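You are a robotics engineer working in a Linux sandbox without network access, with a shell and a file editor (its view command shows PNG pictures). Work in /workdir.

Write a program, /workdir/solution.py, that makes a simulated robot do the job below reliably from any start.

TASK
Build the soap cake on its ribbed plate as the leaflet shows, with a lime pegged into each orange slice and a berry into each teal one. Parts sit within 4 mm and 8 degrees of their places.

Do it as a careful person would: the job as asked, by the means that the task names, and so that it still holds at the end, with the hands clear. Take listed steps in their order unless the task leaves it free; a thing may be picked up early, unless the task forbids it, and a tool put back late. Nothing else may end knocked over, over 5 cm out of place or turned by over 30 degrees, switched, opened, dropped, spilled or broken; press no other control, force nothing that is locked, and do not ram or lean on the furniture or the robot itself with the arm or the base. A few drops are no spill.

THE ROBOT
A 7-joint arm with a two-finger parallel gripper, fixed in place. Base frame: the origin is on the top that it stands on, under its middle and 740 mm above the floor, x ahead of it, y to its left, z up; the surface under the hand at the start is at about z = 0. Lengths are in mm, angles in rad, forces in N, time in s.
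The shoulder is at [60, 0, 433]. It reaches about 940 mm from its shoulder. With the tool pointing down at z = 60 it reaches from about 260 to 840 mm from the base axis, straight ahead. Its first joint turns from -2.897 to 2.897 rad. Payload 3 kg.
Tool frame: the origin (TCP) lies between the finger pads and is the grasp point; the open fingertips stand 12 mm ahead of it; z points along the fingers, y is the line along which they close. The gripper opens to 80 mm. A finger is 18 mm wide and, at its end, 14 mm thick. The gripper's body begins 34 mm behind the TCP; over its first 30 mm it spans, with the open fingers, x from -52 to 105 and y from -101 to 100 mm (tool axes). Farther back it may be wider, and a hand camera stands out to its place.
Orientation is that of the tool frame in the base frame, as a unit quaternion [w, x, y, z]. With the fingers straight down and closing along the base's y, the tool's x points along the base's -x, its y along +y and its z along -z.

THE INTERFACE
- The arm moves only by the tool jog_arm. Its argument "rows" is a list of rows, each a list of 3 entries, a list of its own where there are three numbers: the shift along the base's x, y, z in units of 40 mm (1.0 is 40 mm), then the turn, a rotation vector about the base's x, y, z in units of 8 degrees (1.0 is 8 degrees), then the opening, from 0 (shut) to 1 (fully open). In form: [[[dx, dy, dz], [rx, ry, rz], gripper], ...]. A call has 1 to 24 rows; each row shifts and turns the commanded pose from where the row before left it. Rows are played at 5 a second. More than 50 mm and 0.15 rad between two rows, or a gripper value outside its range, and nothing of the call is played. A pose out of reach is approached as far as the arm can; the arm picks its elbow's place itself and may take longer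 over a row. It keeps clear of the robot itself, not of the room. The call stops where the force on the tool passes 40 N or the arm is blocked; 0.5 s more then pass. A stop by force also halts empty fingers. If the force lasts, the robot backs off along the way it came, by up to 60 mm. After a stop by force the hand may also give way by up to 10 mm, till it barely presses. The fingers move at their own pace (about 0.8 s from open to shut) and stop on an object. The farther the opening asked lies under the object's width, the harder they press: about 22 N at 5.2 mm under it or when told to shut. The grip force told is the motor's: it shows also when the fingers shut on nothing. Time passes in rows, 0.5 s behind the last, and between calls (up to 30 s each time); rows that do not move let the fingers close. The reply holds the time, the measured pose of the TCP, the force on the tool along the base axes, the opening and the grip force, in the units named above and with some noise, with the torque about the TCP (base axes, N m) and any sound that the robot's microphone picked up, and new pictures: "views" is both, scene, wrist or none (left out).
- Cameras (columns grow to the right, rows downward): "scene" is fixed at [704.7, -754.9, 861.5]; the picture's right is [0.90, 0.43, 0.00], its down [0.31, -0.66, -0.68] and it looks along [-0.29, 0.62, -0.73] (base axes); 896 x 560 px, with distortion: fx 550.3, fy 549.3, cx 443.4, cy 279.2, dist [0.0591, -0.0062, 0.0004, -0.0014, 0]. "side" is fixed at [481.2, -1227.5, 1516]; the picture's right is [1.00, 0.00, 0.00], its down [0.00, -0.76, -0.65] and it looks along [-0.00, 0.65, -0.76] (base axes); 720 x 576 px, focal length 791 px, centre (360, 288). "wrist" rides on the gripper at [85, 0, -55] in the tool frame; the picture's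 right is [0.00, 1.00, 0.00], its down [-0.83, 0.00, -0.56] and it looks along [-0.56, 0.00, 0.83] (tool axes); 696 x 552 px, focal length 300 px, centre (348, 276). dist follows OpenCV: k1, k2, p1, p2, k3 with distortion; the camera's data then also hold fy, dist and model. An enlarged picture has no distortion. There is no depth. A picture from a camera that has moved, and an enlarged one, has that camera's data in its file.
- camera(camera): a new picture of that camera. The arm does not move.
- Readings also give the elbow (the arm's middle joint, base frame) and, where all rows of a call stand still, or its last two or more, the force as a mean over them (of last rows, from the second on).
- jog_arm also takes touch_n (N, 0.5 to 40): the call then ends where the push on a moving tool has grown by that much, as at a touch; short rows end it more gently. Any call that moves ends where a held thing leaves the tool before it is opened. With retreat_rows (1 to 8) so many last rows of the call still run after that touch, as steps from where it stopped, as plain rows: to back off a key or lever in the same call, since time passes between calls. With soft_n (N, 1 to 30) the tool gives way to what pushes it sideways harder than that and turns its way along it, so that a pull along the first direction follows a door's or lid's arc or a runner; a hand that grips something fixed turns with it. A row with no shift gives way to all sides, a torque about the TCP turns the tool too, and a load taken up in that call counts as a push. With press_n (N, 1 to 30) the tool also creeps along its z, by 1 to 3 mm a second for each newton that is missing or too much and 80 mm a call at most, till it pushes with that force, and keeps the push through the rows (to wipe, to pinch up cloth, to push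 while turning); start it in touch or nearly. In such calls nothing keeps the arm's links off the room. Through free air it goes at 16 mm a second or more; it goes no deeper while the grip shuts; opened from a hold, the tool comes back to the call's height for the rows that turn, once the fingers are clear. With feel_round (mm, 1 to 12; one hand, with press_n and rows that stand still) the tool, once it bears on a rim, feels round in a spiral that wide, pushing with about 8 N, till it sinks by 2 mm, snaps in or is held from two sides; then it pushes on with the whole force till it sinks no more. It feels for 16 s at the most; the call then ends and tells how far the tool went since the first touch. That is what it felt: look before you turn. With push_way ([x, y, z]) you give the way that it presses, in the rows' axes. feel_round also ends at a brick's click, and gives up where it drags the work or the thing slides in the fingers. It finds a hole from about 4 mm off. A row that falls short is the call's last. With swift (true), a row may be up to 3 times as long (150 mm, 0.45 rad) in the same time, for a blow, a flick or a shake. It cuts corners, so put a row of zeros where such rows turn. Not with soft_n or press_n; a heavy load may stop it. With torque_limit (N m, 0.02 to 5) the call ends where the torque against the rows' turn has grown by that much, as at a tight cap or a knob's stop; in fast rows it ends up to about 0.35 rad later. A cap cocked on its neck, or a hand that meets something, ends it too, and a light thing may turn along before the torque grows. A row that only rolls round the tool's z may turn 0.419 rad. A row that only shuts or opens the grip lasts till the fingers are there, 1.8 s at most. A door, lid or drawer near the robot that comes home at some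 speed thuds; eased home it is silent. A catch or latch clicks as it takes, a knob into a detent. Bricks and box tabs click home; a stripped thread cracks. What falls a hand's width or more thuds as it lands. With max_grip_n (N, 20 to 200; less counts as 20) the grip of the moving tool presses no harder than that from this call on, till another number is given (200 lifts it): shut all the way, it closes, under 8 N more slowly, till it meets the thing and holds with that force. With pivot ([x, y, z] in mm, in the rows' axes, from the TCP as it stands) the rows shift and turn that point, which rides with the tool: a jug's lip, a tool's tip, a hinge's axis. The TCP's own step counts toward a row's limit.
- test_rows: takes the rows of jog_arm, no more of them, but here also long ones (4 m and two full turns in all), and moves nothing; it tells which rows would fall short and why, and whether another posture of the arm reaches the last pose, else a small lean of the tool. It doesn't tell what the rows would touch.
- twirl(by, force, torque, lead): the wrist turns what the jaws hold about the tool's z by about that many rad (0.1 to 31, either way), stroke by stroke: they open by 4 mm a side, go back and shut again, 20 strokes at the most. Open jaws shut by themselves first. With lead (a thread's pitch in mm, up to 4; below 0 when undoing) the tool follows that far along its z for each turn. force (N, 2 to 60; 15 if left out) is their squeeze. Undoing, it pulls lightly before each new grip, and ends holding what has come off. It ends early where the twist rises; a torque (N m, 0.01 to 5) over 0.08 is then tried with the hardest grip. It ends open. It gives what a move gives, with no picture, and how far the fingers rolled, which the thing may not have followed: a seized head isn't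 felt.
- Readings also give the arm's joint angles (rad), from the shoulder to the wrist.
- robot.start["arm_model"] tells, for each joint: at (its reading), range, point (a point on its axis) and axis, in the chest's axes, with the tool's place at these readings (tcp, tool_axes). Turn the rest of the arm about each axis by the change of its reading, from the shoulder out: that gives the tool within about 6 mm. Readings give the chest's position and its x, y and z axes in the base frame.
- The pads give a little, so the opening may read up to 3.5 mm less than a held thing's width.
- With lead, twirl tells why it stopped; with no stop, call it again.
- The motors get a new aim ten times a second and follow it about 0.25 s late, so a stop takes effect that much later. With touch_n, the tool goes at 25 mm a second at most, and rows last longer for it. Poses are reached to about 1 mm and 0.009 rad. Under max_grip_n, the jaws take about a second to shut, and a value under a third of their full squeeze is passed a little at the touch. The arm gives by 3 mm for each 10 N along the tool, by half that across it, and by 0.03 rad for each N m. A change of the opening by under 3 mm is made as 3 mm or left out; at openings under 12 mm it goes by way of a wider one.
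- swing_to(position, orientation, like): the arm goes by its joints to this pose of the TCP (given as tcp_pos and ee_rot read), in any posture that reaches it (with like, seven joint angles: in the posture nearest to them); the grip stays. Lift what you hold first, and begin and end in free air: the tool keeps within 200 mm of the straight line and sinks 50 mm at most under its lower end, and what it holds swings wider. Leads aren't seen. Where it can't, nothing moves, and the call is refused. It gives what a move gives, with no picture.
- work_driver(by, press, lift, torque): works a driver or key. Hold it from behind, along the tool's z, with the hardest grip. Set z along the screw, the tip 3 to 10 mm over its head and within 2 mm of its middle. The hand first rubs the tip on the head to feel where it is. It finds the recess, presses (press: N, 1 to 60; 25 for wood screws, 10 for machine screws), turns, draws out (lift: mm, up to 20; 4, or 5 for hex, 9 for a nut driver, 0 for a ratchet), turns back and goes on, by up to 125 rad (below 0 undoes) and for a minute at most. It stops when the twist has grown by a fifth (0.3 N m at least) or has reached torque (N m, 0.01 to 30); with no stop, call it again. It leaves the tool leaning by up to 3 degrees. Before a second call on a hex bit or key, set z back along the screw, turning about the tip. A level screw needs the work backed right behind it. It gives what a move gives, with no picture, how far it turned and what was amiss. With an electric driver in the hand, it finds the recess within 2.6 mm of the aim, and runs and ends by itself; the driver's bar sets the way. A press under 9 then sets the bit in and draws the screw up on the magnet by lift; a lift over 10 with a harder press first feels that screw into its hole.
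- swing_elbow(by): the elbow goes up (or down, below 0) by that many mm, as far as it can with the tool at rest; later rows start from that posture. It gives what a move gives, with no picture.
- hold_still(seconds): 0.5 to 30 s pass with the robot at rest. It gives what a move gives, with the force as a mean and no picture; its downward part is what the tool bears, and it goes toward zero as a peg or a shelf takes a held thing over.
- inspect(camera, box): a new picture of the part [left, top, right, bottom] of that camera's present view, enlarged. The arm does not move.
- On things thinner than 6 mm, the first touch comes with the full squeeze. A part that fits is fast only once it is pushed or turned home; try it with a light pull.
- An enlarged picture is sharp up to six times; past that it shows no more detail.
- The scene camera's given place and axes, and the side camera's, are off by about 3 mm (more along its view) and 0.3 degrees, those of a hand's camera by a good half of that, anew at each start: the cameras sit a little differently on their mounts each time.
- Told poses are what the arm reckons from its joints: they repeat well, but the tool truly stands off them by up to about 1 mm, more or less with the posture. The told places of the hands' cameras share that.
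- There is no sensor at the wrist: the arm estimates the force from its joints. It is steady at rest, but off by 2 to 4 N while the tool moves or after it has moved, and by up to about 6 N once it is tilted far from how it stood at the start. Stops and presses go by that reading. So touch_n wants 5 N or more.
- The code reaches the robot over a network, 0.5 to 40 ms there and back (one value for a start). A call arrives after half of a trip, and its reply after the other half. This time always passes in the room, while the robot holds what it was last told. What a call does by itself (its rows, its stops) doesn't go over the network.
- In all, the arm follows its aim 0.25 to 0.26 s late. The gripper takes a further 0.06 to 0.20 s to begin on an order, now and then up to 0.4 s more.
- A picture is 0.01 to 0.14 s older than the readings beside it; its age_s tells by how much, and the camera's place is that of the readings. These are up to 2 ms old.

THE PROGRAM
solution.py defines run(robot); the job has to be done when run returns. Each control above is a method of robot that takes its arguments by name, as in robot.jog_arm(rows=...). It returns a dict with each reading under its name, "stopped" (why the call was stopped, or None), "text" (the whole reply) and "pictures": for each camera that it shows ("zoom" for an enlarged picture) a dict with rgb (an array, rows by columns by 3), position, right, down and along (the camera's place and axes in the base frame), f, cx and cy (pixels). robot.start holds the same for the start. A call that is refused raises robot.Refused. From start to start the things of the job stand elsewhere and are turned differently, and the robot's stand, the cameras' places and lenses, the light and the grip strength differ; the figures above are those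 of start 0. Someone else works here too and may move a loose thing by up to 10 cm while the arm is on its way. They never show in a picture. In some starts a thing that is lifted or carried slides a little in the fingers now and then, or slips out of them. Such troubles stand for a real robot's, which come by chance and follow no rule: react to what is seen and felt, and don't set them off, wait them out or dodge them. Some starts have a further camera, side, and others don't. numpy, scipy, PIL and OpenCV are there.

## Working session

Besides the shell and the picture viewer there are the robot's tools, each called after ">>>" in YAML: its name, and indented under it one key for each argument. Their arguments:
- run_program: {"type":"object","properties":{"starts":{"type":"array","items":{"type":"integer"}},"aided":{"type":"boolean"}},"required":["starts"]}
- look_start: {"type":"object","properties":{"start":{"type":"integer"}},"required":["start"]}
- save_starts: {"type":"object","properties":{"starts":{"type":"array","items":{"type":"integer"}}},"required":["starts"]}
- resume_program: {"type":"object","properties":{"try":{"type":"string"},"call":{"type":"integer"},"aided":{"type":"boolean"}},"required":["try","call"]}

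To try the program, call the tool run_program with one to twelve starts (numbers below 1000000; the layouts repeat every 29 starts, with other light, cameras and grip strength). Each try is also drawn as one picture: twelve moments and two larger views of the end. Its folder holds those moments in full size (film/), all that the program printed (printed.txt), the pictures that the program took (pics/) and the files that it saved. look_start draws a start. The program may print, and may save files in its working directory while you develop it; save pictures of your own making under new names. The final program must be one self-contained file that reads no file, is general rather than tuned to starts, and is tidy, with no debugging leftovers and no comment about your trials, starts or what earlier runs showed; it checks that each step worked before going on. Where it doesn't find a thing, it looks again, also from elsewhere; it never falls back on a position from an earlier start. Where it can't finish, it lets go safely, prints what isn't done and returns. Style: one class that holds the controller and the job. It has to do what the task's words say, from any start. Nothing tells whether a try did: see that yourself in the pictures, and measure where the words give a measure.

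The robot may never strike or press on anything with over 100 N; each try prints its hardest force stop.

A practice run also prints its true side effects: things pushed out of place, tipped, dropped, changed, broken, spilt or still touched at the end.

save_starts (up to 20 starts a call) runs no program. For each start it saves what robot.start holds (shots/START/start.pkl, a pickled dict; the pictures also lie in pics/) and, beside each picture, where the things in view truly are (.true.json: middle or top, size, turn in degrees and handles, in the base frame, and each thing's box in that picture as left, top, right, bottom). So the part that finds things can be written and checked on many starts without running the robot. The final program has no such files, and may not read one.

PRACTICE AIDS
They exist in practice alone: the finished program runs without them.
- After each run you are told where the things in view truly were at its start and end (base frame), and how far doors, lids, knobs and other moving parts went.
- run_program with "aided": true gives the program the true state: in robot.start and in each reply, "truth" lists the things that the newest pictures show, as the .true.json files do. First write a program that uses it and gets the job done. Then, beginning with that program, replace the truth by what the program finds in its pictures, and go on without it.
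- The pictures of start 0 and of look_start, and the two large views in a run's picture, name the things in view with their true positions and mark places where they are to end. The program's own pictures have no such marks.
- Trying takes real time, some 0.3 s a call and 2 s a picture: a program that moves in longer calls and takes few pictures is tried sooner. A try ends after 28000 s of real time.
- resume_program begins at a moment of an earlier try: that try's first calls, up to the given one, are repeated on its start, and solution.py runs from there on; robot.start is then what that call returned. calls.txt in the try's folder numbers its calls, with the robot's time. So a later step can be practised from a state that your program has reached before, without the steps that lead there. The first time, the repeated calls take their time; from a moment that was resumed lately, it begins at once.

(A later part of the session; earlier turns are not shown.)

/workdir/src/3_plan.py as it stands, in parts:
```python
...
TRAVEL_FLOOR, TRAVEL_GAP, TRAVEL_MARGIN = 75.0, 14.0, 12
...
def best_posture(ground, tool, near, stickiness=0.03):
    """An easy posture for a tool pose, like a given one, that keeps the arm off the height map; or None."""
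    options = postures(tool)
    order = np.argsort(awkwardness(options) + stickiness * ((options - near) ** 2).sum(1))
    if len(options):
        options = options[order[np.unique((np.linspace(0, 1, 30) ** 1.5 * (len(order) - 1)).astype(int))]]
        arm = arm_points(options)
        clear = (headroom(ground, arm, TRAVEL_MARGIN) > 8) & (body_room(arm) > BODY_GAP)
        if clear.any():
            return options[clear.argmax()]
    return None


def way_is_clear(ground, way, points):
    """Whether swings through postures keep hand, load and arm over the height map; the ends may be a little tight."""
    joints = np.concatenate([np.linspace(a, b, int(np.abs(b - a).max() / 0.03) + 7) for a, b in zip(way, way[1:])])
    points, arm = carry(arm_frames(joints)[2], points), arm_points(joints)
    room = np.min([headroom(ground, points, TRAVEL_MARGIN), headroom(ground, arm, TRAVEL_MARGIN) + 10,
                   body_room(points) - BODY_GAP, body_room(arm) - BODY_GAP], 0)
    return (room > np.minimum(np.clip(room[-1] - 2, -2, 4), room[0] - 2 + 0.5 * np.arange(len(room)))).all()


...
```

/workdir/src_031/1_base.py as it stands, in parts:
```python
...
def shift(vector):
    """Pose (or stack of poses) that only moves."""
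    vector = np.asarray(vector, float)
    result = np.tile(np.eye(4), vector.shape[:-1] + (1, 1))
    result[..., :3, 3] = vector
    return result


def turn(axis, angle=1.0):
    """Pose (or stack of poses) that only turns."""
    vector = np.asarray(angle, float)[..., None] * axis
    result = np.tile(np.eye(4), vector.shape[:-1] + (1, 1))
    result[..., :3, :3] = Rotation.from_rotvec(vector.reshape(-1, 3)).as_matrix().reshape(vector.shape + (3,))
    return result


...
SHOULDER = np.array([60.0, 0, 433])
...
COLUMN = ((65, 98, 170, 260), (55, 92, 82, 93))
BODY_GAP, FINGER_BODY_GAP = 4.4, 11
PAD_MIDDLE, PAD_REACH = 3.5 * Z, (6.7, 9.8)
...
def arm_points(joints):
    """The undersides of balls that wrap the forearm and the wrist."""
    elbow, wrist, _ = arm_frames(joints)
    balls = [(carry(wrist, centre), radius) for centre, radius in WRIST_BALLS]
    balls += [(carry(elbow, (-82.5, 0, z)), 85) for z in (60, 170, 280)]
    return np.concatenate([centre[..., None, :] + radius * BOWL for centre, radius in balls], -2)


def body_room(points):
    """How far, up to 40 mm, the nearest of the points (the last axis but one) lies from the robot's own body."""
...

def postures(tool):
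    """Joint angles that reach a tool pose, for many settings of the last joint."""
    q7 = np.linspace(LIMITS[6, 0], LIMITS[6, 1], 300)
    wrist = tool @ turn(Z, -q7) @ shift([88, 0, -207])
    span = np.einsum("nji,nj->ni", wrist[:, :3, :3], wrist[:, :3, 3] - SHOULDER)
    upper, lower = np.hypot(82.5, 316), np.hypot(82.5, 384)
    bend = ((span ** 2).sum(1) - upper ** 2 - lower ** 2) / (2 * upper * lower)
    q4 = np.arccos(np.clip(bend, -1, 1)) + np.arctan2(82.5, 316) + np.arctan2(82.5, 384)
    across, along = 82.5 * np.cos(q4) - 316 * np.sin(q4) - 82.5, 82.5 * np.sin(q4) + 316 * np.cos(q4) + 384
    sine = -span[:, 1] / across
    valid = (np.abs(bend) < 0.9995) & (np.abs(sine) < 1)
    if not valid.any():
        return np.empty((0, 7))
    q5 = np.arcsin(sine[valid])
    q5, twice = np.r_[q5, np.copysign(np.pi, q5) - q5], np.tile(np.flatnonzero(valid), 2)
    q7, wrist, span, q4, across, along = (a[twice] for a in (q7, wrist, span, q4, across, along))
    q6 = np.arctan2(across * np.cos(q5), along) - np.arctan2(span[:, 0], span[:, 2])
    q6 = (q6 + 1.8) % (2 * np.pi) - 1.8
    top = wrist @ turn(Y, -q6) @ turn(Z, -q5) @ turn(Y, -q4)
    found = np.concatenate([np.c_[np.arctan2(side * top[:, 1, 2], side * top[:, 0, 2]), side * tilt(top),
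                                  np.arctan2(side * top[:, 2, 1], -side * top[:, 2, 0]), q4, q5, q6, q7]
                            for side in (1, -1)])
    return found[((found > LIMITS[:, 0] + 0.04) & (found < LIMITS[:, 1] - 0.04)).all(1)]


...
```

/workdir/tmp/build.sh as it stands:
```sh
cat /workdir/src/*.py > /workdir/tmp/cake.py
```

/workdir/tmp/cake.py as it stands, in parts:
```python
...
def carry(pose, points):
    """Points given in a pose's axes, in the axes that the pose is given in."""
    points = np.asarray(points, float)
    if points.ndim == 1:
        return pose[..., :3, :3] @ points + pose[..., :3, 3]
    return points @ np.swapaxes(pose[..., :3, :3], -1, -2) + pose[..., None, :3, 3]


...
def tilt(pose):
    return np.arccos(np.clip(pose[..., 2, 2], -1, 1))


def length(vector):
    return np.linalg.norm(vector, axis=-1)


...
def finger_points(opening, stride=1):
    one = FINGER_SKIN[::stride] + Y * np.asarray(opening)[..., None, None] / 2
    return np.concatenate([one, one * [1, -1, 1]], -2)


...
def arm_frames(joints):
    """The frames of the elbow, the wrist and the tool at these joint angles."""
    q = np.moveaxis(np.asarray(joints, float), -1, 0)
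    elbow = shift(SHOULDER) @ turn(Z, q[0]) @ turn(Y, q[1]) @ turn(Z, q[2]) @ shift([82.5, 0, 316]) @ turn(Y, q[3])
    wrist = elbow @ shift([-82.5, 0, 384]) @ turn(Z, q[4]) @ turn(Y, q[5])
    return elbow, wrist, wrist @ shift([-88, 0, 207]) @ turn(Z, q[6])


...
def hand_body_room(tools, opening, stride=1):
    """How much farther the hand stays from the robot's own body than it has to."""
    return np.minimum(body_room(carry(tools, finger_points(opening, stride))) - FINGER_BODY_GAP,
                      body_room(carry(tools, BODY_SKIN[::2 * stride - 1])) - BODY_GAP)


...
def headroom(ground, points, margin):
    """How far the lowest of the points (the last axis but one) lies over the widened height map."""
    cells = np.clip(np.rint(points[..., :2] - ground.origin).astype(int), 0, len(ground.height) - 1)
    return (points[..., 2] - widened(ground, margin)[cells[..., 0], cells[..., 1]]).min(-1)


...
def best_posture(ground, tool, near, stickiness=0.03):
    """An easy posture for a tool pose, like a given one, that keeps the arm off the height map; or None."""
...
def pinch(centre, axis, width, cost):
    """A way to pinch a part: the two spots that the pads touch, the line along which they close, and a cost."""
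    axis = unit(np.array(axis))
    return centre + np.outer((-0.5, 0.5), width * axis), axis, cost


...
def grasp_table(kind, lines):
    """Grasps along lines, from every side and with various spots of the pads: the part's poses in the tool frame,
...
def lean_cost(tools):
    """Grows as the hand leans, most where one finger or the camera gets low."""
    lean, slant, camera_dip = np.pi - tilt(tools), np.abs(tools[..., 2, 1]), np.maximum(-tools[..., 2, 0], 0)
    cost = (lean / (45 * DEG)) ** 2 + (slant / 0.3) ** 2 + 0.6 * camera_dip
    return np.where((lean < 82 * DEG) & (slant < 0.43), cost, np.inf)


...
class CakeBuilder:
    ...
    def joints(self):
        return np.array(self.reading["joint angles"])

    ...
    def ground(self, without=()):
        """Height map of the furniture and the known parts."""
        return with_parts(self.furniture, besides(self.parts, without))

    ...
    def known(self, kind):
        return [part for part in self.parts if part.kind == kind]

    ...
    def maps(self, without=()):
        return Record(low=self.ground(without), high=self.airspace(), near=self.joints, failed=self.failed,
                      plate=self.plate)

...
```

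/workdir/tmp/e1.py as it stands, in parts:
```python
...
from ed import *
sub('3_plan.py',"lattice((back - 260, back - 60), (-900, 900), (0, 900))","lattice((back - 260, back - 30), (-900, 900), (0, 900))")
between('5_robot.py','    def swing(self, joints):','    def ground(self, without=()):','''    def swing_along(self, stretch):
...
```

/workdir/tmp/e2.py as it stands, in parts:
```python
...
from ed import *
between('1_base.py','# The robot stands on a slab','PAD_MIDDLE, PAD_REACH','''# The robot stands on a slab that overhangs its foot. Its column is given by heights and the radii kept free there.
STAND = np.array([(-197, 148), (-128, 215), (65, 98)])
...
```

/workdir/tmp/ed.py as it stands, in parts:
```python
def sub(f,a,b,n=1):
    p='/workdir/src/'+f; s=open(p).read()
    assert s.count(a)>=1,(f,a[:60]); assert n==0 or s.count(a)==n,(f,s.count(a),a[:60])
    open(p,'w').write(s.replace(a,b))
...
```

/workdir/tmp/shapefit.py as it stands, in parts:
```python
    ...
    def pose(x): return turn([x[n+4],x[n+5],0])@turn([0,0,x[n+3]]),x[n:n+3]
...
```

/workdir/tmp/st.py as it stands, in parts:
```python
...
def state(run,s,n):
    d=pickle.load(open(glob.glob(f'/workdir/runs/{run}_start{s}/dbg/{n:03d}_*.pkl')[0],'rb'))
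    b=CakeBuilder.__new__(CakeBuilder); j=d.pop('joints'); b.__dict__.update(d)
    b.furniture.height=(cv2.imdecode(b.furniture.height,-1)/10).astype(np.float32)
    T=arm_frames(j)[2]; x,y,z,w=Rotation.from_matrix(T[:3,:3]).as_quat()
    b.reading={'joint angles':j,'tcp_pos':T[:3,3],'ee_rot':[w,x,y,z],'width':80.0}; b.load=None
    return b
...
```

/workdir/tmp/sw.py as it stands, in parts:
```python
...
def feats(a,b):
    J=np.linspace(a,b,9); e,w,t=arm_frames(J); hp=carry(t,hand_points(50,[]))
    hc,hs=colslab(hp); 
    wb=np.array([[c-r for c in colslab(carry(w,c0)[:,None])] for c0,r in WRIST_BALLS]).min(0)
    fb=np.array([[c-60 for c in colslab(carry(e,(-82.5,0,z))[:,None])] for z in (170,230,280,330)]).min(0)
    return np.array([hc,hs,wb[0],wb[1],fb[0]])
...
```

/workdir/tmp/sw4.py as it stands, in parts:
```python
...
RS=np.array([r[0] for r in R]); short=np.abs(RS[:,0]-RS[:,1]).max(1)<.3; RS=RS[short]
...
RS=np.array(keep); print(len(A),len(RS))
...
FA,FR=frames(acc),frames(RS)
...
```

```bash
cd /workdir/tmp; sed -n '1,/^left=/p' sw4.py > sw5.py; cat >> sw5.py <<'E'
MA=np.linalg.inv(FA['2'])@FA['6']; MR=np.linalg.inv(FR['2'])@FR['6']
def dist(M,a,b,c=0):
    p=carry(M,np.array([0,b,0.])); return length(p-np.clip(p,[0,-a,0],[0,a+c,0]))
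res=[]
for a in range(40,131,10):
  for c in (-20,0,20,40):
    for b in range(40,131,10):
        da=np.sort(dist(MA,a,b,c)); dr=dist(MR,a,b,c).min(1); res.append(((dr<da[8]).sum(),a,c,b,da[[0,3,8,30,100]].round(),np.percentile(dr,[50,70,80]).round()))
for r in sorted(res,key=lambda r:-r[0])[:6]: print(r)
for r in [r for r in sorted(res,key=lambda r:-r[0]) if r[2]==0][:3]: print(r)
_,a,c,b,da,_=[r for r in sorted(res,key=lambda r:-r[0]) if r[2]==0][0]
left=dist(MR,a,b).min(1)>da[3]; print(left.sum())
for v in RS[left][::3]: print(v[1],feats(*v).min(1).round(),arm_frames(v[1])[2][:3,3].round(),arm_frames(v[1])[1][:3,3].round())
E
python sw5.py 2>/dev/null | sed 's/  */ /g'
```

```text
9686 375
(np.int64(266), 60, 20, 100, array([122., 124., 130., 132., 136.]), array([126., 130., 152.]))
(np.int64(241), 50, 20, 100, array([129., 133., 135., 137., 142.]), array([133., 136., 161.]))
(np.int64(238), 70, 20, 90, array([120., 122., 125., 128., 133.]), array([122., 126., 151.]))
(np.int64(237), 40, 40, 100, array([122., 124., 130., 132., 140.]), array([127., 142., 169.]))
(np.int64(233), 90, 20, 80, array([104., 109., 114., 118., 124.]), array([112., 117., 144.]))
(np.int64(229), 60, 20, 90, array([129., 130., 131., 134., 138.]), array([129., 133., 159.]))
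(np.int64(214), 110, 0, 70, array([104., 112., 114., 116., 121.]), array([112., 117., 138.]))
(np.int64(210), 100, 0, 80, array([112., 116., 117., 119., 125.]), array([116., 120., 137.]))
(np.int64(209), 120, 0, 70, array([ 96., 104., 107., 110., 115.]), array([106., 111., 132.]))
117
[ 0.83 0.73 -0.95 2.83 -2.06 -0.45 -0.93] [ 17. 30. 45. 140. 98.] [193. -25. 114.] [298. -76. 307.]
[-0.34 0.64 0.11 2.82 -1.14 0.35 1.27] [ 6. 17. 7. 107. 77.] [213. -1. 34.] [270. -41. 248.]
[-1.01 0.84 1.54 2.82 -1.21 1.13 -3.04] [121. 109. 72. 221. 108.] [272. 190. 190.] [293. 159. 412.]
[ 2.48 0.92 -1.73 2.81 0.84 0.64 0.76] [164. 250. 93. 294. 111.] [415. 136. 298.] [268. 196. 457.]
[ 2.51 0.83 -1.42 2.92 0.95 1.07 -0.97] [ 49. 79. 51. 194. 74.] [230. 108. 172.] [208. 195. 378.]
[ 2.56 0.69 -1.49 2.94 0.91 0.95 -0.75] [ 48. 81. 47. 200. 71.] [231. 127. 174.] [202. 193. 387.]
[ 2.6 0.65 -1.54 2.95 0.89 0.93 -0.68] [ 48. 83. 45. 204. 68.] [229. 133. 177.] [200. 192. 393.]
[ 2.64 0.63 -1.58 2.95 0.88 0.91 -0.64] [ 51. 88. 46. 209. 65.] [231. 142. 181.] [199. 194. 398.]
[ 2.65 0.57 -1.62 2.96 0.83 0.88 -0.55] [ 51. 87. 45. 208. 65.] [229. 141. 182.] [201. 189. 400.]
[ 2.66 0.77 -1.58 2.94 1.07 1.08 -0.46] [ 50. 87. 40. 209. 65.] [221. 153. 184.] [200. 198. 403.]
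[ 2.66 0.77 -1.58 2.94 1.07 1.08 -0.46] [ 50. 89. 40. 212. 63.] [221. 153. 184.] [200. 198. 403.]
[ 2.68 0.77 -1.59 2.93 1.1 1.1 -0.41] [ 61. 89. 42. 212. 68.] [217. 166. 185.] [198. 204. 406.]
[ 2.72 0.55 -1.69 2.96 0.95 0.91 -0.26] [ 58. 90. 39. 213. 65.] [218. 165. 185.] [199. 191. 408.]
[ 2.66 0.67 -1.6 2.94 1.16 1.03 -0.16] [ 76. 88. 35. 208. 68.] [214. 177. 180.] [200. 198. 403.]
[-0.28 -0.59 1.31 2.96 1.09 0.64 -0.39] [ 99. 163. 33. 262. 68.] [287. 197. 222.] [195. 195. 428.]
[ 1.26 -0.3 -1.04 2.95 -1.13 0.38 0.53] [115. 179. 33. 257. 71.] [356. 134. 222.] [293. 59. 425.]
[ 2.53 0.52 -1.24 2. 0.52 1.05 1.83] [379. 374. 348. 461. 264.] [163. 571. 351.] [111. 502. 558.]
[-0.3 -0.56 1.2 2.96 1.11 0.73 -1.5 ] [ 94. 155. 32. 271. 68.] [287. 188. 225.] [216. 179. 438.]
[-0.29 -0.59 1.26 2.96 1.11 0.7 -0.95] [ 93. 156. 32. 267. 65.] [286. 193. 224.] [205. 188. 434.]
[-0.28 -0.59 1.27 2.96 1.1 0.67 -0.68] [ 94. 160. 32. 267. 65.] [288. 195. 225.] [202. 191. 433.]
[-0.32 -0.66 1.36 2.95 1.15 0.7 -0.43] [ 97. 164. 34. 263. 65.] [289. 196. 222.] [196. 199. 428.]
[-0.24 -0.58 1.3 2.96 1.09 0.65 -1.14] [ 96. 132. 33. 249. 68.] [277. 206. 221.] [189. 200. 428.]
[-0.39 -0.56 1.55 2.92 1.28 0.6 1.52] [118. 116. 36. 230. 77.] [266. 223. 195.] [178. 219. 401.]
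[ 2.44 0.71 -1.22 2.96 1.22 0.59 -1.62] [ 59. 79. 15. 175. 63.] [268. 125. 149.] [178. 187. 345.]
[ 0.13 -0.65 1.15 2.95 0.68 0.77 1.77] [ 95. 143. 58. 266. 71.] [222. 240. 248.] [135. 228. 455.]
[-1.62 1.01 1.84 2.95 -0.95 1.51 -2.69] [ 73. 148. 43. 269. 71.] [243. 68. 243.] [291. 60. 462.]
[-1.73 1.17 1.74 2.89 -1.02 1.6 -2.51] [ 89. 165. 55. 288. 82.] [269. 41. 242.] [319. 9. 459.]
[-1.85 1.08 1.7 2.89 -0.98 1.49 -2.46] [ 91. 157. 60. 280. 88.] [270. 21. 231.] [319. -25. 446.]
[-1.86 0.74 1.77 2.92 -0.94 0.92 -2.35] [136. 202. 53. 298. 77.] [328. 60. 222.] [311. -8. 436.]
[-1.56 0.69 1.75 2.91 -0.97 0.91 -2.63] [136. 163. 54. 276. 80.] [307. 122. 215.] [306. 62. 432.]
[-1.6 0.94 1.93 2.95 -1. 1.63 0.15] [ 37. 155. 39. 265. 68.] [254. 39. 254.] [284. 79. 473.]
[-1.62 0.97 1.87 2.94 -0.99 1.6 0.28] [ 48. 151. 41. 265. 68.] [251. 41. 247.] [293. 65. 467.]
[ 2.5 1.06 -1.54 2.89 0.16 0.38 -1.6 ] [134. 209. 104. 180. 88.] [423. 126. 302.] [236. 190. 409.]
[ 2.51 1.03 -1.56 2.9 0.08 0.35 -1.52] [149. 196. 101. 145. 85.] [422. 131. 301.] [235. 187. 412.]
[ 2.41 1.05 -1.42 2.86 0.07 0.29 -1.42] [157. 209. 101. 168. 97.] [429. 140. 270.] [242. 194. 383.]
[ 2.5 1.2 -1.71 2.81 0.63 0.36 0.41] [182. 261. 106. 253. 108.] [465. 149. 402.] [256. 207. 463.]
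[-2.18 0.84 1.84 2.92 -1.03 1.06 -2.68] [136. 211. 48. 311. 77.] [334. -28. 238.] [298. -76. 455.]
[-1.13 0.91 1.61 2.83 -1.29 0.88 -3.08] [150. 160. 68. 272. 105.] [294. 246. 227.] [301. 142. 427.]
[-1.82 1.09 1.76 2.92 -0.94 1.5 -2.48] [ 80. 160. 51. 283. 74.] [258. 40. 241.] [310. -4. 456.]
```

```bash
cd /workdir; python - <<'E'
import sys; sys.path.insert(0,'/workdir/tmp')
from ed import *
sub('1_base.py','''def postures(tool):''','''def arm_body_room(joints):
    """How much farther the arm stays from the robot's body, and the wrist's housing from the shoulder's, than needed."""
    housing = carry(turn(Z, -joints[..., 0]) @ shift(-SHOULDER) @ arm_frames(joints)[1], 100 * Y)
    return np.minimum(length(housing - np.clip(housing, -60 * Y, 80 * Y)) - HOUSING_GAP,
                      body_room(arm_points(joints)) - BODY_GAP)


def postures(tool):''')
sub('1_base.py','BODY_GAP, FINGER_BODY_GAP = 4.4, 11','BODY_GAP, FINGER_BODY_GAP, HOUSING_GAP = 4.4, 11, 136')
sub('3_plan.py','''        arm = arm_points(options)
        clear = (headroom(ground, arm, TRAVEL_MARGIN) > 8) & (body_room(arm) > BODY_GAP)
''','''        clear = (headroom(ground, arm_points(options), TRAVEL_MARGIN) > 8) & (arm_body_room(options) > 0)
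''')
sub('3_plan.py','body_room(points) - BODY_GAP, body_room(arm) - BODY_GAP], 0)','body_room(points) - BODY_GAP, arm_body_room(joints)], 0)')
E
sh tmp/build.sh; python tmp/lint.py; python tmp/lg.py 034 201 -m 200 | grep -v "REFUSED\|fit confirm\|not show in its" | awk '$1>600' | cut -c1-150 | head -70
```

```text
unused ['__init__', 'run']
long 248 121     """How much farther the arm stays from the robot's body,
1811 lines
== 034_start201
 637 PICK lime [182.8 -30. 14.4] t123 h-43 cost 9.7 w31/57 [191. -26. 26.] lean 23 cam -18 sl 14 -> [617. 231. 32.] t125 l29 20s #98 call 524
   664 test_rows would fall short: row 1, 2, 3 (row 1: the arm would meet the robot's body; short by 26.0 mm and 0.017 rad; another posture of the arm
   664 ### Setback: the arm cannot go straight down here.
 664 PICK lime [181.7 -30.6 14.3] t124 h-41 cost 13.5 w31/57 [189. -26. 26.] lean 23 cam -17 sl 14 -> [617. 231. 32.] t125 l29 19s #100 call 538
   689 test_rows would fall short: row 1, 2, 3 (row 1: the arm would meet the robot's body; short by 30.0 mm and 0.0 rad; another posture of the arm r
   689 ### Setback: the arm cannot go straight down here.
 689 PICK lime [182.1 -30.8 14.3] t124 h-41 cost 13.7 w31/41 [195. -28. 24.] lean 24 cam -19 sl 14 way [ 5. 22.] -> [571. 301. 23.] t104 l36 6s #102 c
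   703 descend to 0.0 short 4.5 err [0.3 1.6] 0.3deg F [ 1. 0.5 -0.9] STOP
   707 SEARCH [189. -42. 23.] {'lime': 1}
   738 rec lime [182.5 -30.5 14.6] t124 h-40 sup 1.03 n3 #104
   738 ### Setback: the fingers missed the lime part.
 738 PICK lime [182.5 -30.5 14.6] t124 h-40 cost 19.8 w31/37 [196. -28. 23.] lean 17 cam -11 sl 13 way [101. -3.] -> [626. 224. 23.] t104 l29 4s #105 
   756 descend to 0.0 short 6.4 err [0.6 1.3] 0.4deg F [ 1.2 -0.2 1.1] STOP
   760 SEARCH [189. -42. 24.] {'lime': 1}
   783 rec lime [182.1 -30.2 14.1] t124 h-40 sup 1.06 n3 #107
   783 ### Setback: the fingers missed the lime part.
 783 PICK lime [182.1 -30.2 14.1] t124 h-40 cost 21.9 w32/38 [184. -25. 26.] lean 29 cam -20 sl 19 way [99. 32.] -> [655. 170. 22.] t101 l35 5s #108 c
   838 rec lime [671.8 168.1 16.5] t94 h131 sup 1.08 n3 #112
 838 PICK lime [671.8 168.1 16.5] t94 h131 cost 6.5 w46/72 [676. 168. 24.] lean 9 cam -9 sl -0 -> [508. 126. 53.] t5 l80 1s #113 call 675
   886 rec lime [508.2 126.2 68.3] t0 h-119 sup 0.78 n3 #119
 899 PICK lime [508.4 126.5 68.9] t1 h-119 cost 0.5 w13/23 [508. 126. 86.] lean 2 cam 2 sl 1 -> [508. 127. 53.] t0 l2 2s #129 call 725
   945 rec lime [508. 125.9 68.4] t0 h135 sup 0.91 n3 #135
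 960 PICK lime [517.6 -68.6 24.9] t0 h23 cost 0.0 w13/39 [518. -69. 42.] lean 0 cam -0 sl 0 -> [425. 45. 52.] t0 l0 1s #145 call 772
   1006 rec lime [425.5 44.8 68.7] t0 h135 sup 0.90 n3 #151
 1025 PICK lime [ 477. -138.7 24.8] t0 h127 cost 7.5 w17/23 [ 474. -140. 43.] lean 30 cam 30 sl -0 -> [507. 44. 52.] t0 l30 2s #161 call 821
   1054 hole measure_holes #165 None
 1064 PICK lime [505.8 43.9 84.1] t0 h-138 cost 0.0 w13/39 [506. 44. 101.] lean 0 cam 0 sl -0 -> [507. 44. 52.] t0 l0 2s #167 call 850
   1068 fit reach_for lime #168 d [-3.9 4.5 -0. ] r [0. 0. 0.7] sup 0.63
   1068 ### Setback: the lime part has shifted.
 1068 PICK lime [502. 48.4 84.1] t1 h-138 cost 0.0 w13/39 [502. 48. 101.] lean 1 cam 0 sl -0 -> [507. 44. 52.] t0 l0 2s #169 call 854
   1071 fit reach_for lime #170 d [-0.3 0.7 -0. ] r [0. 0. 1.2] sup 0.62
   1082 SEARCH [501. 49. 68.] {'lime': 1}
   1109 rec lime [507. 43.3 68.4] t0 h-135 sup 0.92 n3 #171
   1109 ### Setback: the fingers missed the lime part.
 1109 PICK lime [427.5 212.9 25.2] t0 h-45 cost 0.5 w13/23 [428. 213. 42.] lean 0 cam -0 sl 0 -> [425. 128. 52.] t0 l0 2s #172 call 888
   1127 fit check_load lime #174 d [0.3 1.7 0.2] r [-4.3 -0.7 0.9] sup 0.70
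   1157 rec lime [425.4 127. 68.5] t0 h45 sup 0.91 n3 #178
 1172 PICK berry [200.8 44.5 9.6] t90 h-46 cost 10.8 w21/47 [211. 38. 16.] lean 30 cam 30 sl -0 way [19. -8.] -> [466. 144. 53.] t5 l57 1s #188 call 9
   1210 fit check_load berry #191 d [ 0.1 -0.4 0.6] r [ 0.2 0.1 -0.1] sup 0.09
   1215 descend [462. 148. 83.] lean 57 cam -51 sl -19 to 8.2 short 14.6 err [ 0.3 -0.2] 0.4deg F [2.9 0.8 3.2] STOP
   1216 fit check_load berry #193 d [-0. -0.3 0.2] r [ 0.3 -0.1 -0.2] sup 0.18
   1219 descend [464. 147. 83.] lean 57 cam -51 sl -19 to 8.2 short 14.3 err [0.3 0.5] 0.6deg F [2.8 1.9 3.4] STOP
   1220 fit check_load berry #194 d [-0.1 -0.3 -0. ] r [ 0.2 -0.1 -0.1] sup 0.15
   1223 descend [461. 149. 83.] lean 57 cam -51 sl -18 to 8.2 short 14.6 err [0. 0.1] 0.4deg F [3.3 0.3 2.9] STOP
   1224 fit check_load berry #195 d [ 0.1 -0.1 -0. ] r [ 0.1 0. -0.1] sup 0.17
   1227 descend [463. 150. 83.] lean 57 cam -51 sl -18 to 8.2 short 14.9 err [0.8 0.3] 0.5deg F [2.9 0.2 2.6] STOP
   1229 fit check_load berry #196 d [ 0.3 -0.1 0.2] r [ 0.1 0.2 -0.1] sup 0.18
   1231 descend [462. 147. 84.] lean 57 cam -51 sl -18 to 8.2 short 13.9 err [0.2 0.1] 0.1deg F [ 3.1 -0.1 3.9] STOP
   1233 fit check_load berry #197 d [ 0.2 -0.1 0. ] r [ 0.1 0.1 -0.1] sup 0.17
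   1235 descend [466. 147. 83.] lean 57 cam -51 sl -18 to 8.2 short 14.0 err [-0. 0.1] 0.1deg F [2.6 1.5 3.5] STOP
   1237 fit check_load berry #198 d [ 0.3 0. -0. ] r [ 0. 0.2 -0.1] sup 0.18
   1240 descend [459. 150. 84.] lean 57 cam -51 sl -18 to 8.2 short 13.7 err [0.1 0.3] 0.1deg F [3.3 0.7 2.9] STOP
   1242 fit check_load berry #199 d [ 0.2 0.1 -0. ] r [-0. 0.1 -0.1] sup 0.16
   1243 ### Setback: the berry part does not go into its place.
   1249 fit check_load berry #200 d [0.5 0. 0.4] r [ 0. 0.3 -0.1] sup 0.26
   1249 hole measure_holes #201 [ 0.1 2. -0. ]
   1254 descend [528. 91. 84.] lean 58 cam -52 sl -18 to 6.5 short 12.8 err [0.6 0.5] 0.4deg F [2.8 0.3 1.4] STOP
   1256 fit check_load berry #202 d [ 0.1 -0. 0.6] r [0. 0.1 0. ] sup 0.15
   1258 descend [529. 89. 85.] lean 58 cam -52 sl -18 to 6.5 short 12.4 err [-0.2 0.4] 0.3deg F [2.5 2.5 1.2] STOP
   1260 fit check_load berry #203 d [0.1 0.1 0.2] r [-0.1 0.1 0. ] sup 0.13
   1262 descend [529. 93. 85.] lean 58 cam -52 sl -18 to 6.5 short 12.0 err [ 0.5 -0.6] 0.5deg F [2.6 0.8 1.4] STOP
   1264 fit check_load berry #204 d [0. 0.1 0.1] r [-0. 0. 0.] sup 0.15
   1266 descend [530. 91. 85.] lean 58 cam -52 sl -18 to 6.5 short 12.1 err [0.2 0.2] 0.4deg F [3.7 1.2 1.5] STOP
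   1268 fit check_load berry #205 d [0.1 0. 0.1] r [ 0. -0. -0.] sup 0.17
   1271 descend [527. 91. 85.] lean 58 cam -52 sl -18 to 6.5 short 11.5 err [-0.3 -0.2] 0.3deg F [ 2. 0.8 -0.3] STOP
   1273 fit check_load berry #206 d [-0. 0. -0.1] r [-0. -0.1 -0. ] sup 0.09
   1276 descend [528. 87. 85.] lean 58 cam -52 sl -18 to 6.5 short 11.7 err [1.1 0.2] 0.2deg F [0.9 0.1 1.3] STOP
   1277 fit check_load berry #207 d [ 0. -0. 0.1] r [ 0.1 -0.1 -0. ] sup 0.15
   1280 descend [528. 95. 85.] lean 58 cam -52 sl -18 to 6.5 short 11.6 err [ 0.2 -0.2] 0.2deg F [0.3 2.1 0.9] STOP
```

```bash
cd /workdir; sed -i 's/"""How much farther the arm stays from the robot.s body, and the wrist.s housing from the shoulder.s, than needed."""/"""The room to spare between the arm and the robot\x27s body, and between the wrist\x27s housing and the shoulder\x27s."""/' src/1_base.py; sh tmp/build.sh; python tmp/lint.py; cd tmp; grep CUT ../runs/034_start198/log.txt; cat q33.py | head -40
```

```text
unused ['run', '__init__']
1811 lines
  1311 CUT #149 6
from q30 import *
rng=np.random.default_rng(0)
s=int(sys.argv[1]); b=first_state(s); lime=min(b.known('lime'),key=lambda p:p.pose[0,3]); P=lime.pose.copy()
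b.parts=[lime]; b.failed=[]
body=SHAPES['lime'][0]; print(farthest(body,Y))
for k in range(int(sys.argv[2])):
    d=rng.normal(size=3)*[.6,.6,.4]; lime.pose=shift(d)@P@turn(Z,rng.normal()*.01); p=b.plan_set_aside(lime,b.maps([lime]))
    print(d,p and (round(p.cost,1),carry(p.hold,(0,0,12.6)),desc(p.tool),p.way[-1]),flush=True)
```

```bash
cd /workdir/tmp; cat > hm.py <<'E'
from st import *
def hmap(b,x0,x1,y0,y1,k=2,extra=()):
    g=b.ground(); o=g.origin.astype(int); H=g.height[x0-o[0]:x1-o[0],y0-o[1]:y1-o[1]]
    im=cv2.applyColorMap(np.clip(H*2.5,0,255).astype(np.uint8),cv2.COLORMAP_TURBO); im=cv2.resize(im,None,fx=k,fy=k,interpolation=0)
    P=lambda x,y:(int((y-y0)*k),int((x-x0)*k))
    cv2.rectangle(im,P(-197,-128),P(148,215),(255,255,255),1); cv2.circle(im,P(0,0),110*k,(200,200,200),1); cv2.circle(im,P(60,0),92*k,(255,0,255),1)
    for p in extra: cv2.circle(im,P(*p[:2]),1,(255,255,255),-1)
    return im
if __name__=='__main__':
    b=state(sys.argv[1],int(sys.argv[2]),int(sys.argv[3])); cv2.imwrite('m0.png',hmap(b,*map(int,sys.argv[4:8])))
E
python hm.py 031 198 149 2>/dev/null; python hm.py 034 198 149 80 480 -260 300; ls ../runs/034_start198/film | tail -3
```

```text
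09_920s.png
10_1075s.png
11_1311s.png
```

View /workdir/tmp/m0.png

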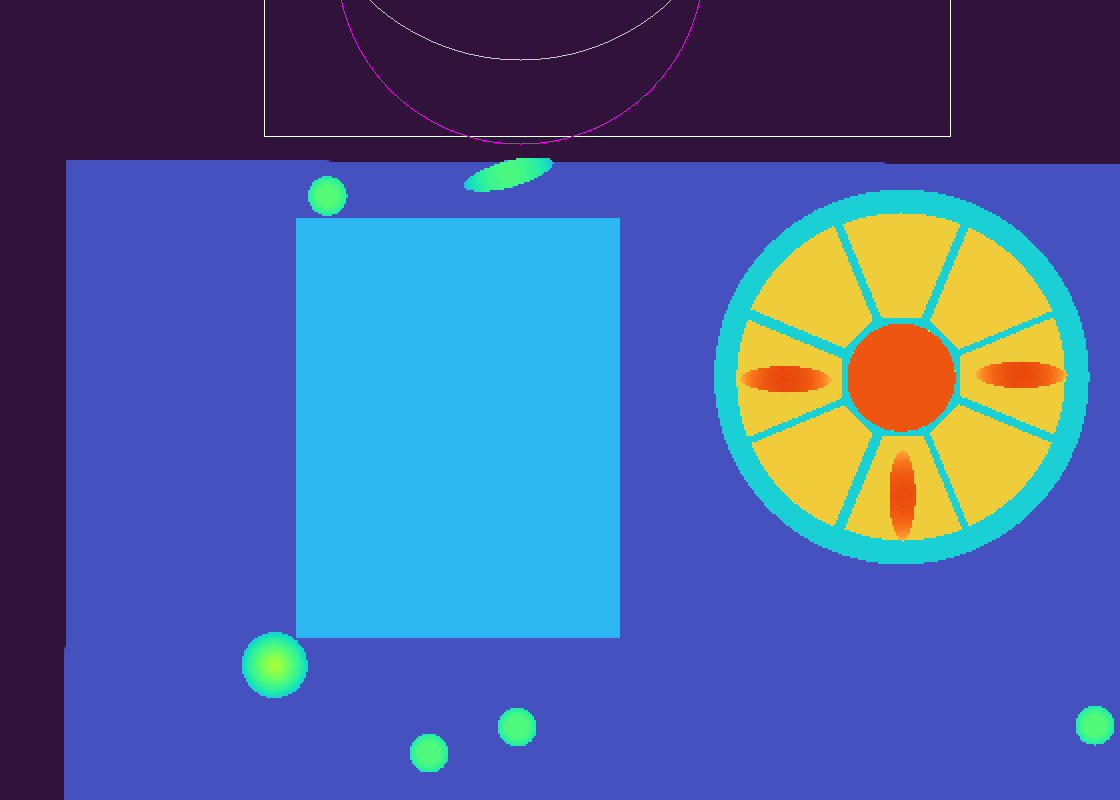

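```bash
cd /workdir/tmp; cat > q42.py <<'E'
from st import *
import time
def desc(T): return f"{T[:3,3].round()} lean {180-np.degrees(tilt(T)):.0f} cam {np.degrees(np.arcsin(np.clip(T[2,0],-1,1))):.0f} sl {np.degrees(np.arcsin(T[2,1])):.0f}"
if __name__=='__main__':
  for dx in (0,8,15,22,30,40):
    b=state('034',198,149); H=b.furniture.height; m=np.abs(H-25)<.2; m&=cv2.morphologyEx(m.astype(np.uint8),cv2.MORPH_OPEN,np.ones((9,9)))>0; H[m]=9; H[np.roll(m,dx,0)]=25
    lime=min(b.known('lime'),key=lambda p:p.pose[0,3]); b.failed=[]
    for f in (b.plan_onto_cake,b.plan_set_aside):
        t=time.time(); p=f(lime,b.maps([lime])); print(dx,f.__name__,p and (round(p.cost,1),p.width,p.opening,carry(p.hold,(0,0,12.6)),desc(p.tool),p.way[-1],p.delivery.goal[:3,3]),round(time.time()-t),flush=True)
E
python q42.py
```

```text
0 plan_onto_cake None 3
0 plan_set_aside None 1
8 plan_onto_cake None 3
8 plan_set_aside None 1
15 plan_onto_cake None 3
15 plan_set_aside None 1
22 plan_onto_cake None 3
22 plan_set_aside None 1
30 plan_onto_cake None 3
30 plan_set_aside None 1
40 plan_onto_cake None 3
40 plan_set_aside None 1
```

```bash
cd /workdir/tmp; sed -i "s/; b.failed=\[\]/; b.failed=[]; b.parts=[p for p in b.parts if not(p.kind=='berry' and p.pose[0,3]<200)]/" q42.py; python q42.py | sed 's/np.float64//g; s/array//g; s/  */ /g'
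```

```text
0 plan_onto_cake None 3
0 plan_set_aside None 1
8 plan_onto_cake None 3
8 plan_set_aside None 1
15 plan_onto_cake None 3
15 plan_set_aside None 1
22 plan_onto_cake None 3
22 plan_set_aside None 1
30 plan_onto_cake None 3
30 plan_set_aside None 1
40 plan_onto_cake None 3
40 plan_set_aside None 1
```

```bash
cd /workdir/tmp; cat > q43.py <<'E'
from q42 import *
for dx in (0,10,20,30,45):
    b=state('034',198,149); H=b.furniture.height; m=np.abs(H-25)<.2; m&=cv2.morphologyEx(m.astype(np.uint8),cv2.MORPH_OPEN,np.ones((9,9)))>0; H[m]=9; H[np.roll(m,dx,0)]=25
    lime=min(b.known('lime'),key=lambda p:p.pose[0,3]); b.failed=[]; b.parts=[p for p in b.parts if not(p.kind=='berry' and p.pose[0,3]<200)]
    for only in (0,1):
        if only: b.parts=[lime]
        M=b.maps([lime]); holds,w,c=GRASPS['lime']; T=lime.pose@np.linalg.inv(holds); ok=np.isfinite(lean_cost(T))&(w>35); T,w=T[ok],w[ok]
        f=np.concatenate([headroom(M.low,carry(t,finger_points(x+6,3)),1) for t,x in zip(np.array_split(T,50),np.array_split(w,50))])-1
        T,w,f=T[f>-1],w[f>-1],f[f>-1]
        bd=headroom(M.low,carry(T,BODY_SKIN),6)-1.2; br=hand_body_room(T,w+6); r=np.min([f,bd,br],0); i=r.argmax()
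        print(dx,only,len(T),(r>0).sum(),desc(T[i]),np.round([f[i],bd[i],br[i]],1),best_posture(M.low,T[i],M.near), 'leans',np.percentile(180-np.degrees(tilt(T[r>0])),[0,50,100]) if (r>0).any() else '')
print(lime.pose[:3,3])
E
python q43.py
```

```text
0 0 4616 0 [173.  -5.  29.] lean 30 cam -30 sl 0 [ 2.7 -3.5 -4.4] [ 0.55  1.01 -0.57  2.64 -1.91 -0.45 -1.43] leans 
0 1 4616 0 [173.  -5.  29.] lean 30 cam -30 sl 0 [ 2.7 -3.5 -4.4] [ 0.55  1.01 -0.57  2.64 -1.91 -0.45 -1.43] leans 
10 0 6483 0 [177.  -4.  28.] lean 30 cam -30 sl 0 [ 3.5 -3.9 -2.1] [ 0.59  1.01 -0.57  2.62 -1.95 -0.44 -1.41] leans 
10 1 6483 0 [177.  -4.  28.] lean 30 cam -30 sl 0 [ 3.5 -3.9 -2.1] [ 0.59  1.01 -0.57  2.62 -1.95 -0.44 -1.41] leans 
20 0 6849 0 [177.  -4.  28.] lean 30 cam -30 sl 0 [ 3.5 -3.9 -2.1] [ 0.59  1.01 -0.57  2.62 -1.95 -0.44 -1.41] leans 
20 1 6849 0 [177.  -4.  28.] lean 30 cam -30 sl 0 [ 3.5 -3.9 -2.1] [ 0.59  1.01 -0.57  2.62 -1.95 -0.44 -1.41] leans 
30 0 7074 0 [177.  -4.  28.] lean 30 cam -30 sl 0 [ 3.5 -3.9 -2.1] [ 0.59  1.01 -0.57  2.62 -1.95 -0.44 -1.41] leans 
30 1 7074 0 [177.  -4.  28.] lean 30 cam -30 sl 0 [ 3.5 -3.9 -2.1] [ 0.59  1.01 -0.57  2.62 -1.95 -0.44 -1.41] leans 
45 0 7147 0 [177.  -4.  28.] lean 30 cam -30 sl 0 [ 3.5 -3.9 -2.1] [ 0.59  1.01 -0.57  2.62 -1.95 -0.44 -1.41] leans 
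45 1 7147 0 [177.  -4.  28.] lean 30 cam -30 sl 0 [ 3.5 -3.9 -2.1] [ 0.59  1.01 -0.57  2.62 -1.95 -0.44 -1.41] leans 
[166.62  -6.2    9.36]
```

```bash
cd /workdir/tmp; cat > q43.py <<'E'
from q42 import *
for dx in (0,20,40):
    b=state('034',198,149); H=b.furniture.height; m=np.abs(H-25)<.2; m&=cv2.morphologyEx(m.astype(np.uint8),cv2.MORPH_OPEN,np.ones((9,9)))>0; H[m]=9; H[np.roll(m,dx,0)]=25
    lime=min(b.known('lime'),key=lambda p:p.pose[0,3]); b.failed=[]; b.parts=[lime]
    M=b.maps([lime]); holds,w,c=GRASPS['lime']; T=lime.pose@np.linalg.inv(holds); ok=np.isfinite(lean_cost(T))&(w>35); T,w=T[ok],w[ok]
    f=np.concatenate([headroom(M.low,carry(t,finger_points(x+6,3)),1) for t,x in zip(np.array_split(T,50),np.array_split(w,50))])-1
    T,w,f=T[f>-6],w[f>-6],f[f>-6]
    bd=headroom(M.low,carry(T,BODY_SKIN),6)-1.2; fr=body_room(carry(T,finger_points(w+6)))-11; br=body_room(carry(T,BODY_SKIN))-BODY_GAP; r=np.min([f,bd,fr,br],0)
    cam=np.degrees(np.arcsin(T[:,2,0]))
    for lo in (-40,-30,20,30,40,50,60,70):
        k=(cam>=lo)&(cam<lo+10)
        if k.any(): i=np.where(k,r,-99).argmax(); print(dx,desc(T[i]),'fing/ground body/ground fing/robot body/robot',np.round([f[i],bd[i],fr[i],br[i]],1))
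E
python q43.py | sed 's/fing.ground.*robot//'
```

```text
0 [171.  -5.  30.] lean 32 cam -32 sl 0  [ 3.6 -6.8  4.8 -6.5]
0 [173.  -5.  29.] lean 30 cam -30 sl 0  [ 2.7 -3.5  9.2 -4.4]
0 [169.  -7.  32.] lean 32 cam 29 sl 11  [ -5.5   5.5  -5.2 -29.9]
0 [170.  -7.  32.] lean 41 cam 39 sl 11  [ -3.2  -0.9   1.1 -16.6]
0 [170.  -8.  33.] lean 49 cam 46 sl 11  [-3.2 -4.3  1.8 -4.5]
0 [170.  -5.  34.] lean 52 cam 52 sl -0  [ 4.2 -5.8  7.9 -3.3]
0 [172.  -5.  33.] lean 62 cam 62 sl -0  [  1.8 -18.1  12.2  13.3]
0 [173.  -4.  32.] lean 72 cam 72 sl -0  [ -0.7 -29.9  15.3  20.4]
20 [171.  -5.  30.] lean 32 cam -32 sl 0  [ 5.3 -6.8  4.8 -6.5]
20 [174.  -6.  27.] lean 30 cam -27 sl -11  [-3.9 -3.1  6.6 -3.8]
20 [173.  -6.  30.] lean 32 cam 29 sl 11  [ -2.7   3.   -0.6 -27.7]
20 [173.  -5.  28.] lean 41 cam 39 sl 11  [ -4.   -4.1   3.3 -12.6]
20 [170.  -8.  33.] lean 49 cam 46 sl 11  [ 0.9 -4.3  1.8 -4.5]
20 [170.  -5.  34.] lean 52 cam 52 sl -0  [ 9.8 -5.8  7.9 -3.3]
20 [172.  -5.  33.] lean 62 cam 62 sl -0  [ 10.  -18.1  12.2  13.3]
20 [173.  -4.  32.] lean 72 cam 72 sl -0  [  5.3 -29.9  15.3  20.4]
40 [171.  -5.  30.] lean 32 cam -32 sl 0  [ 5.3 -6.8  4.8 -6.5]
40 [174.  -6.  27.] lean 30 cam -27 sl -11  [-3.9 -3.1  6.6 -3.8]
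40 [173.  -6.  30.] lean 32 cam 29 sl 11  [ -2.7   3.   -0.6 -27.7]
40 [173.  -5.  28.] lean 41 cam 39 sl 11  [ -4.   -4.1   3.3 -12.6]
40 [170.  -8.  33.] lean 49 cam 46 sl 11  [ 0.9 -4.3  1.8 -4.5]
40 [170.  -5.  34.] lean 52 cam 52 sl -0  [ 9.8 -5.8  7.9 -3.3]
40 [172.  -5.  33.] lean 62 cam 62 sl -0  [ 10.  -18.1  12.2  13.3]
40 [173.  -4.  32.] lean 72 cam 72 sl -0  [ 10.2 -29.9  15.3  20.4]
```

```bash
cd /workdir/tmp; cat > q44.py <<'E'
from q42 import *
b=state('034',198,149); lime=min(b.known('lime'),key=lambda p:p.pose[0,3]); b.failed=[]
M=b.maps([lime])
for psi in (30,40,45,50,55,60,-60,-70):
  for z in (26,29.5):
    holds,w,c=grasp_table('lime',[pinch((0,0,z),carry(turn(Z,psi*DEG),X)+Z*s,46*abs(np.sin(psi*DEG))+2,0) for s in (0,)])
    T=lime.pose@np.linalg.inv(holds); ok=np.isfinite(lean_cost(T)); T,w,holds=T[ok],w[ok],holds[ok]
    f=headroom(M.low,carry(T,finger_points(w+6,3)),1)-1
    bd=headroom(M.low,carry(T,BODY_SKIN),6)-1.2; fr=body_room(carry(T,finger_points(w+6,3)))-11; br=body_room(carry(T,BODY_SKIN))-BODY_GAP; r=np.min([f,bd,fr,br],0)
    for name,k in (('up',T[:,2,0]>0),('down',T[:,2,0]<0)):
        i=np.where(k,r,-99).argmax(); print(psi,z,((r>0)&k).sum(),desc(T[i]),np.round([f[i],bd[i],fr[i],br[i]],1),carry(holds[i],(0,0,z)))
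E
python q44.py
```

```text
30 26 0 [173. -13.  36.] lean 52 cam 52 sl -0 [-4.2 -3.8 -3.4 -4.4] [ 5. -0.  8.]
30 26 0 [174. -14.  39.] lean 37 cam -37 sl 0 [-2.1 -7.4 -7.  -4.4] [-6.4  0.   9.4]
30 29.5 0 [173. -13.  39.] lean 55 cam 55 sl -0 [-0.9 -3.6 -3.9 -4.4] [ 5. -0.  8.]
30 29.5 0 [173. -12.  42.] lean 37 cam -37 sl 0 [ 1.2 -4.2 -8.4 -4.4] [-5.  0.  8.]
40 26 0 [171.  -9.  42.] lean 57 cam 57 sl -0 [ 8.6 -4.1 -3.4 -4.4] [-2.5  0.   8. ]
40 26 0 [173. -10.  37.] lean 35 cam -35 sl 0 [-3.6 -4.3 -4.8 -4.6] [-5.  0.  6.]
40 29.5 0 [171.  -9.  42.] lean 57 cam 57 sl -0 [ 8.9 -3.8 -3.8 -4.4] [0. 0. 6.]
40 29.5 0 [172. -10.  39.] lean 35 cam -35 sl 0 [ 0.5 -2.8 -5.9 -5.7] [-5.   0.   3.5]
45 26 0 [169.  -7.  43.] lean 57 cam 57 sl -0 [ 9.6 -3.1 -4.2 -4.4] [-5.  0.  6.]
45 26 0 [173. -10.  37.] lean 35 cam -35 sl 0 [-0.1 -4.3 -2.8 -4.4] [-5. -0.  6.]
45 29.5 0 [172.  -9.  45.] lean 60 cam 60 sl -0 [11.6 -3.7 -3.8 -4.4] [-2.5  0.   8. ]
45 29.5 0 [176. -12.  42.] lean 37 cam -37 sl 0 [ 1.4 -3.9 -3.7 -4.4] [-6.4 -0.   9.4]
50 26 0 [171.  -8.  46.] lean 60 cam 60 sl -0 [12.2 -3.1 -1.6 -4.4] [-6.4 -0.   9.4]
50 26 0 [173.  -9.  37.] lean 35 cam -35 sl 0 [-0.1 -4.3 -1.  -4.4] [-5. -0.  6.]
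50 29.5 0 [177. -11.  39.] lean 55 cam 55 sl -0 [-1.2 -4.   5.5 -2.8] [6.4 0.  9.4]
50 29.5 0 [175. -10.  42.] lean 37 cam -37 sl 0 [ 4.5 -4.2 -1.9 -4.4] [-5. -0.  8.]
55 26 3 [174.  -9.  41.] lean 52 cam 52 sl -0 [8.4 1.  3.9 1.2] [ 0.  -0.   9.4]
55 26 0 [169.  -7.  43.] lean 37 cam -37 sl 0 [15.7 -3.1 -4.  -4.4] [ 2.5 -0.   8. ]
55 29.5 10 [175.  -9.  42.] lean 52 cam 52 sl -0 [6.8 2.  5.1 3. ] [ 3.2 -0.   9.4]
55 29.5 0 [170.  -7.  47.] lean 40 cam -40 sl 0 [18.6 -4.3 -3.6 -4.4] [ 2.5 -0.   8. ]
60 26 7 [171.  -7.  46.] lean 55 cam 55 sl -0 [15.5  3.   3.1  4.8] [-6.4 -0.   9.4]
60 26 1 [177.  -9.  40.] lean 32 cam -32 sl 0 [2.5 2.8 6.1 0.3] [-6.4 -0.   9.4]
60 29.5 23 [172.  -8.  47.] lean 55 cam 55 sl -0 [13.9  3.9  3.9  6.7] [-3.2  0.   9.4]
60 29.5 3 [177.  -9.  43.] lean 35 cam -35 sl 0 [5.4 1.2 6.3 2.3] [-6.4 -0.   9.4]
-60 26 0 [172.  -1.  35.] lean 53 cam 53 sl -0 [-5.4 -5.  -5.  -4.4] [ 5. -0.  6.]
-60 26 0 [170.  -3.  32.] lean 35 cam -35 sl 0 [-8.5 -4.9 -9.1 -9.8] [-5. -0.  0.]
-60 29.5 0 [169.  -4.  35.] lean 53 cam 53 sl -0 [-5.5 -5.2 -4.8 -4.6] [ 5. -0.  0.]
-60 29.5 0 [174.   1.  43.] lean 33 cam -33 sl 0 [  2.4   6.8 -11.  -10.7] [-6.4 -0.   9.4]
-70 26 0 [174.  -1.  37.] lean 50 cam 50 sl -0 [-3.9 -0.4 -3.  -4.4] [ 5. -0.  8.]
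-70 26 0 [175.  -0.  39.] lean 35 cam -35 sl 0 [-1.6 -2.3 -6.5 -4.4] [-6.4 -0.   9.4]
-70 29.5 0 [174.  -1.  40.] lean 50 cam 50 sl -0 [-0.4  3.1 -4.  -4.4] [5. 0. 8.]
-70 29.5 0 [173.  -2.  41.] lean 38 cam -38 sl 0 [-0.4 -5.7 -7.9 -4.4] [-5. -0.  6.]
```

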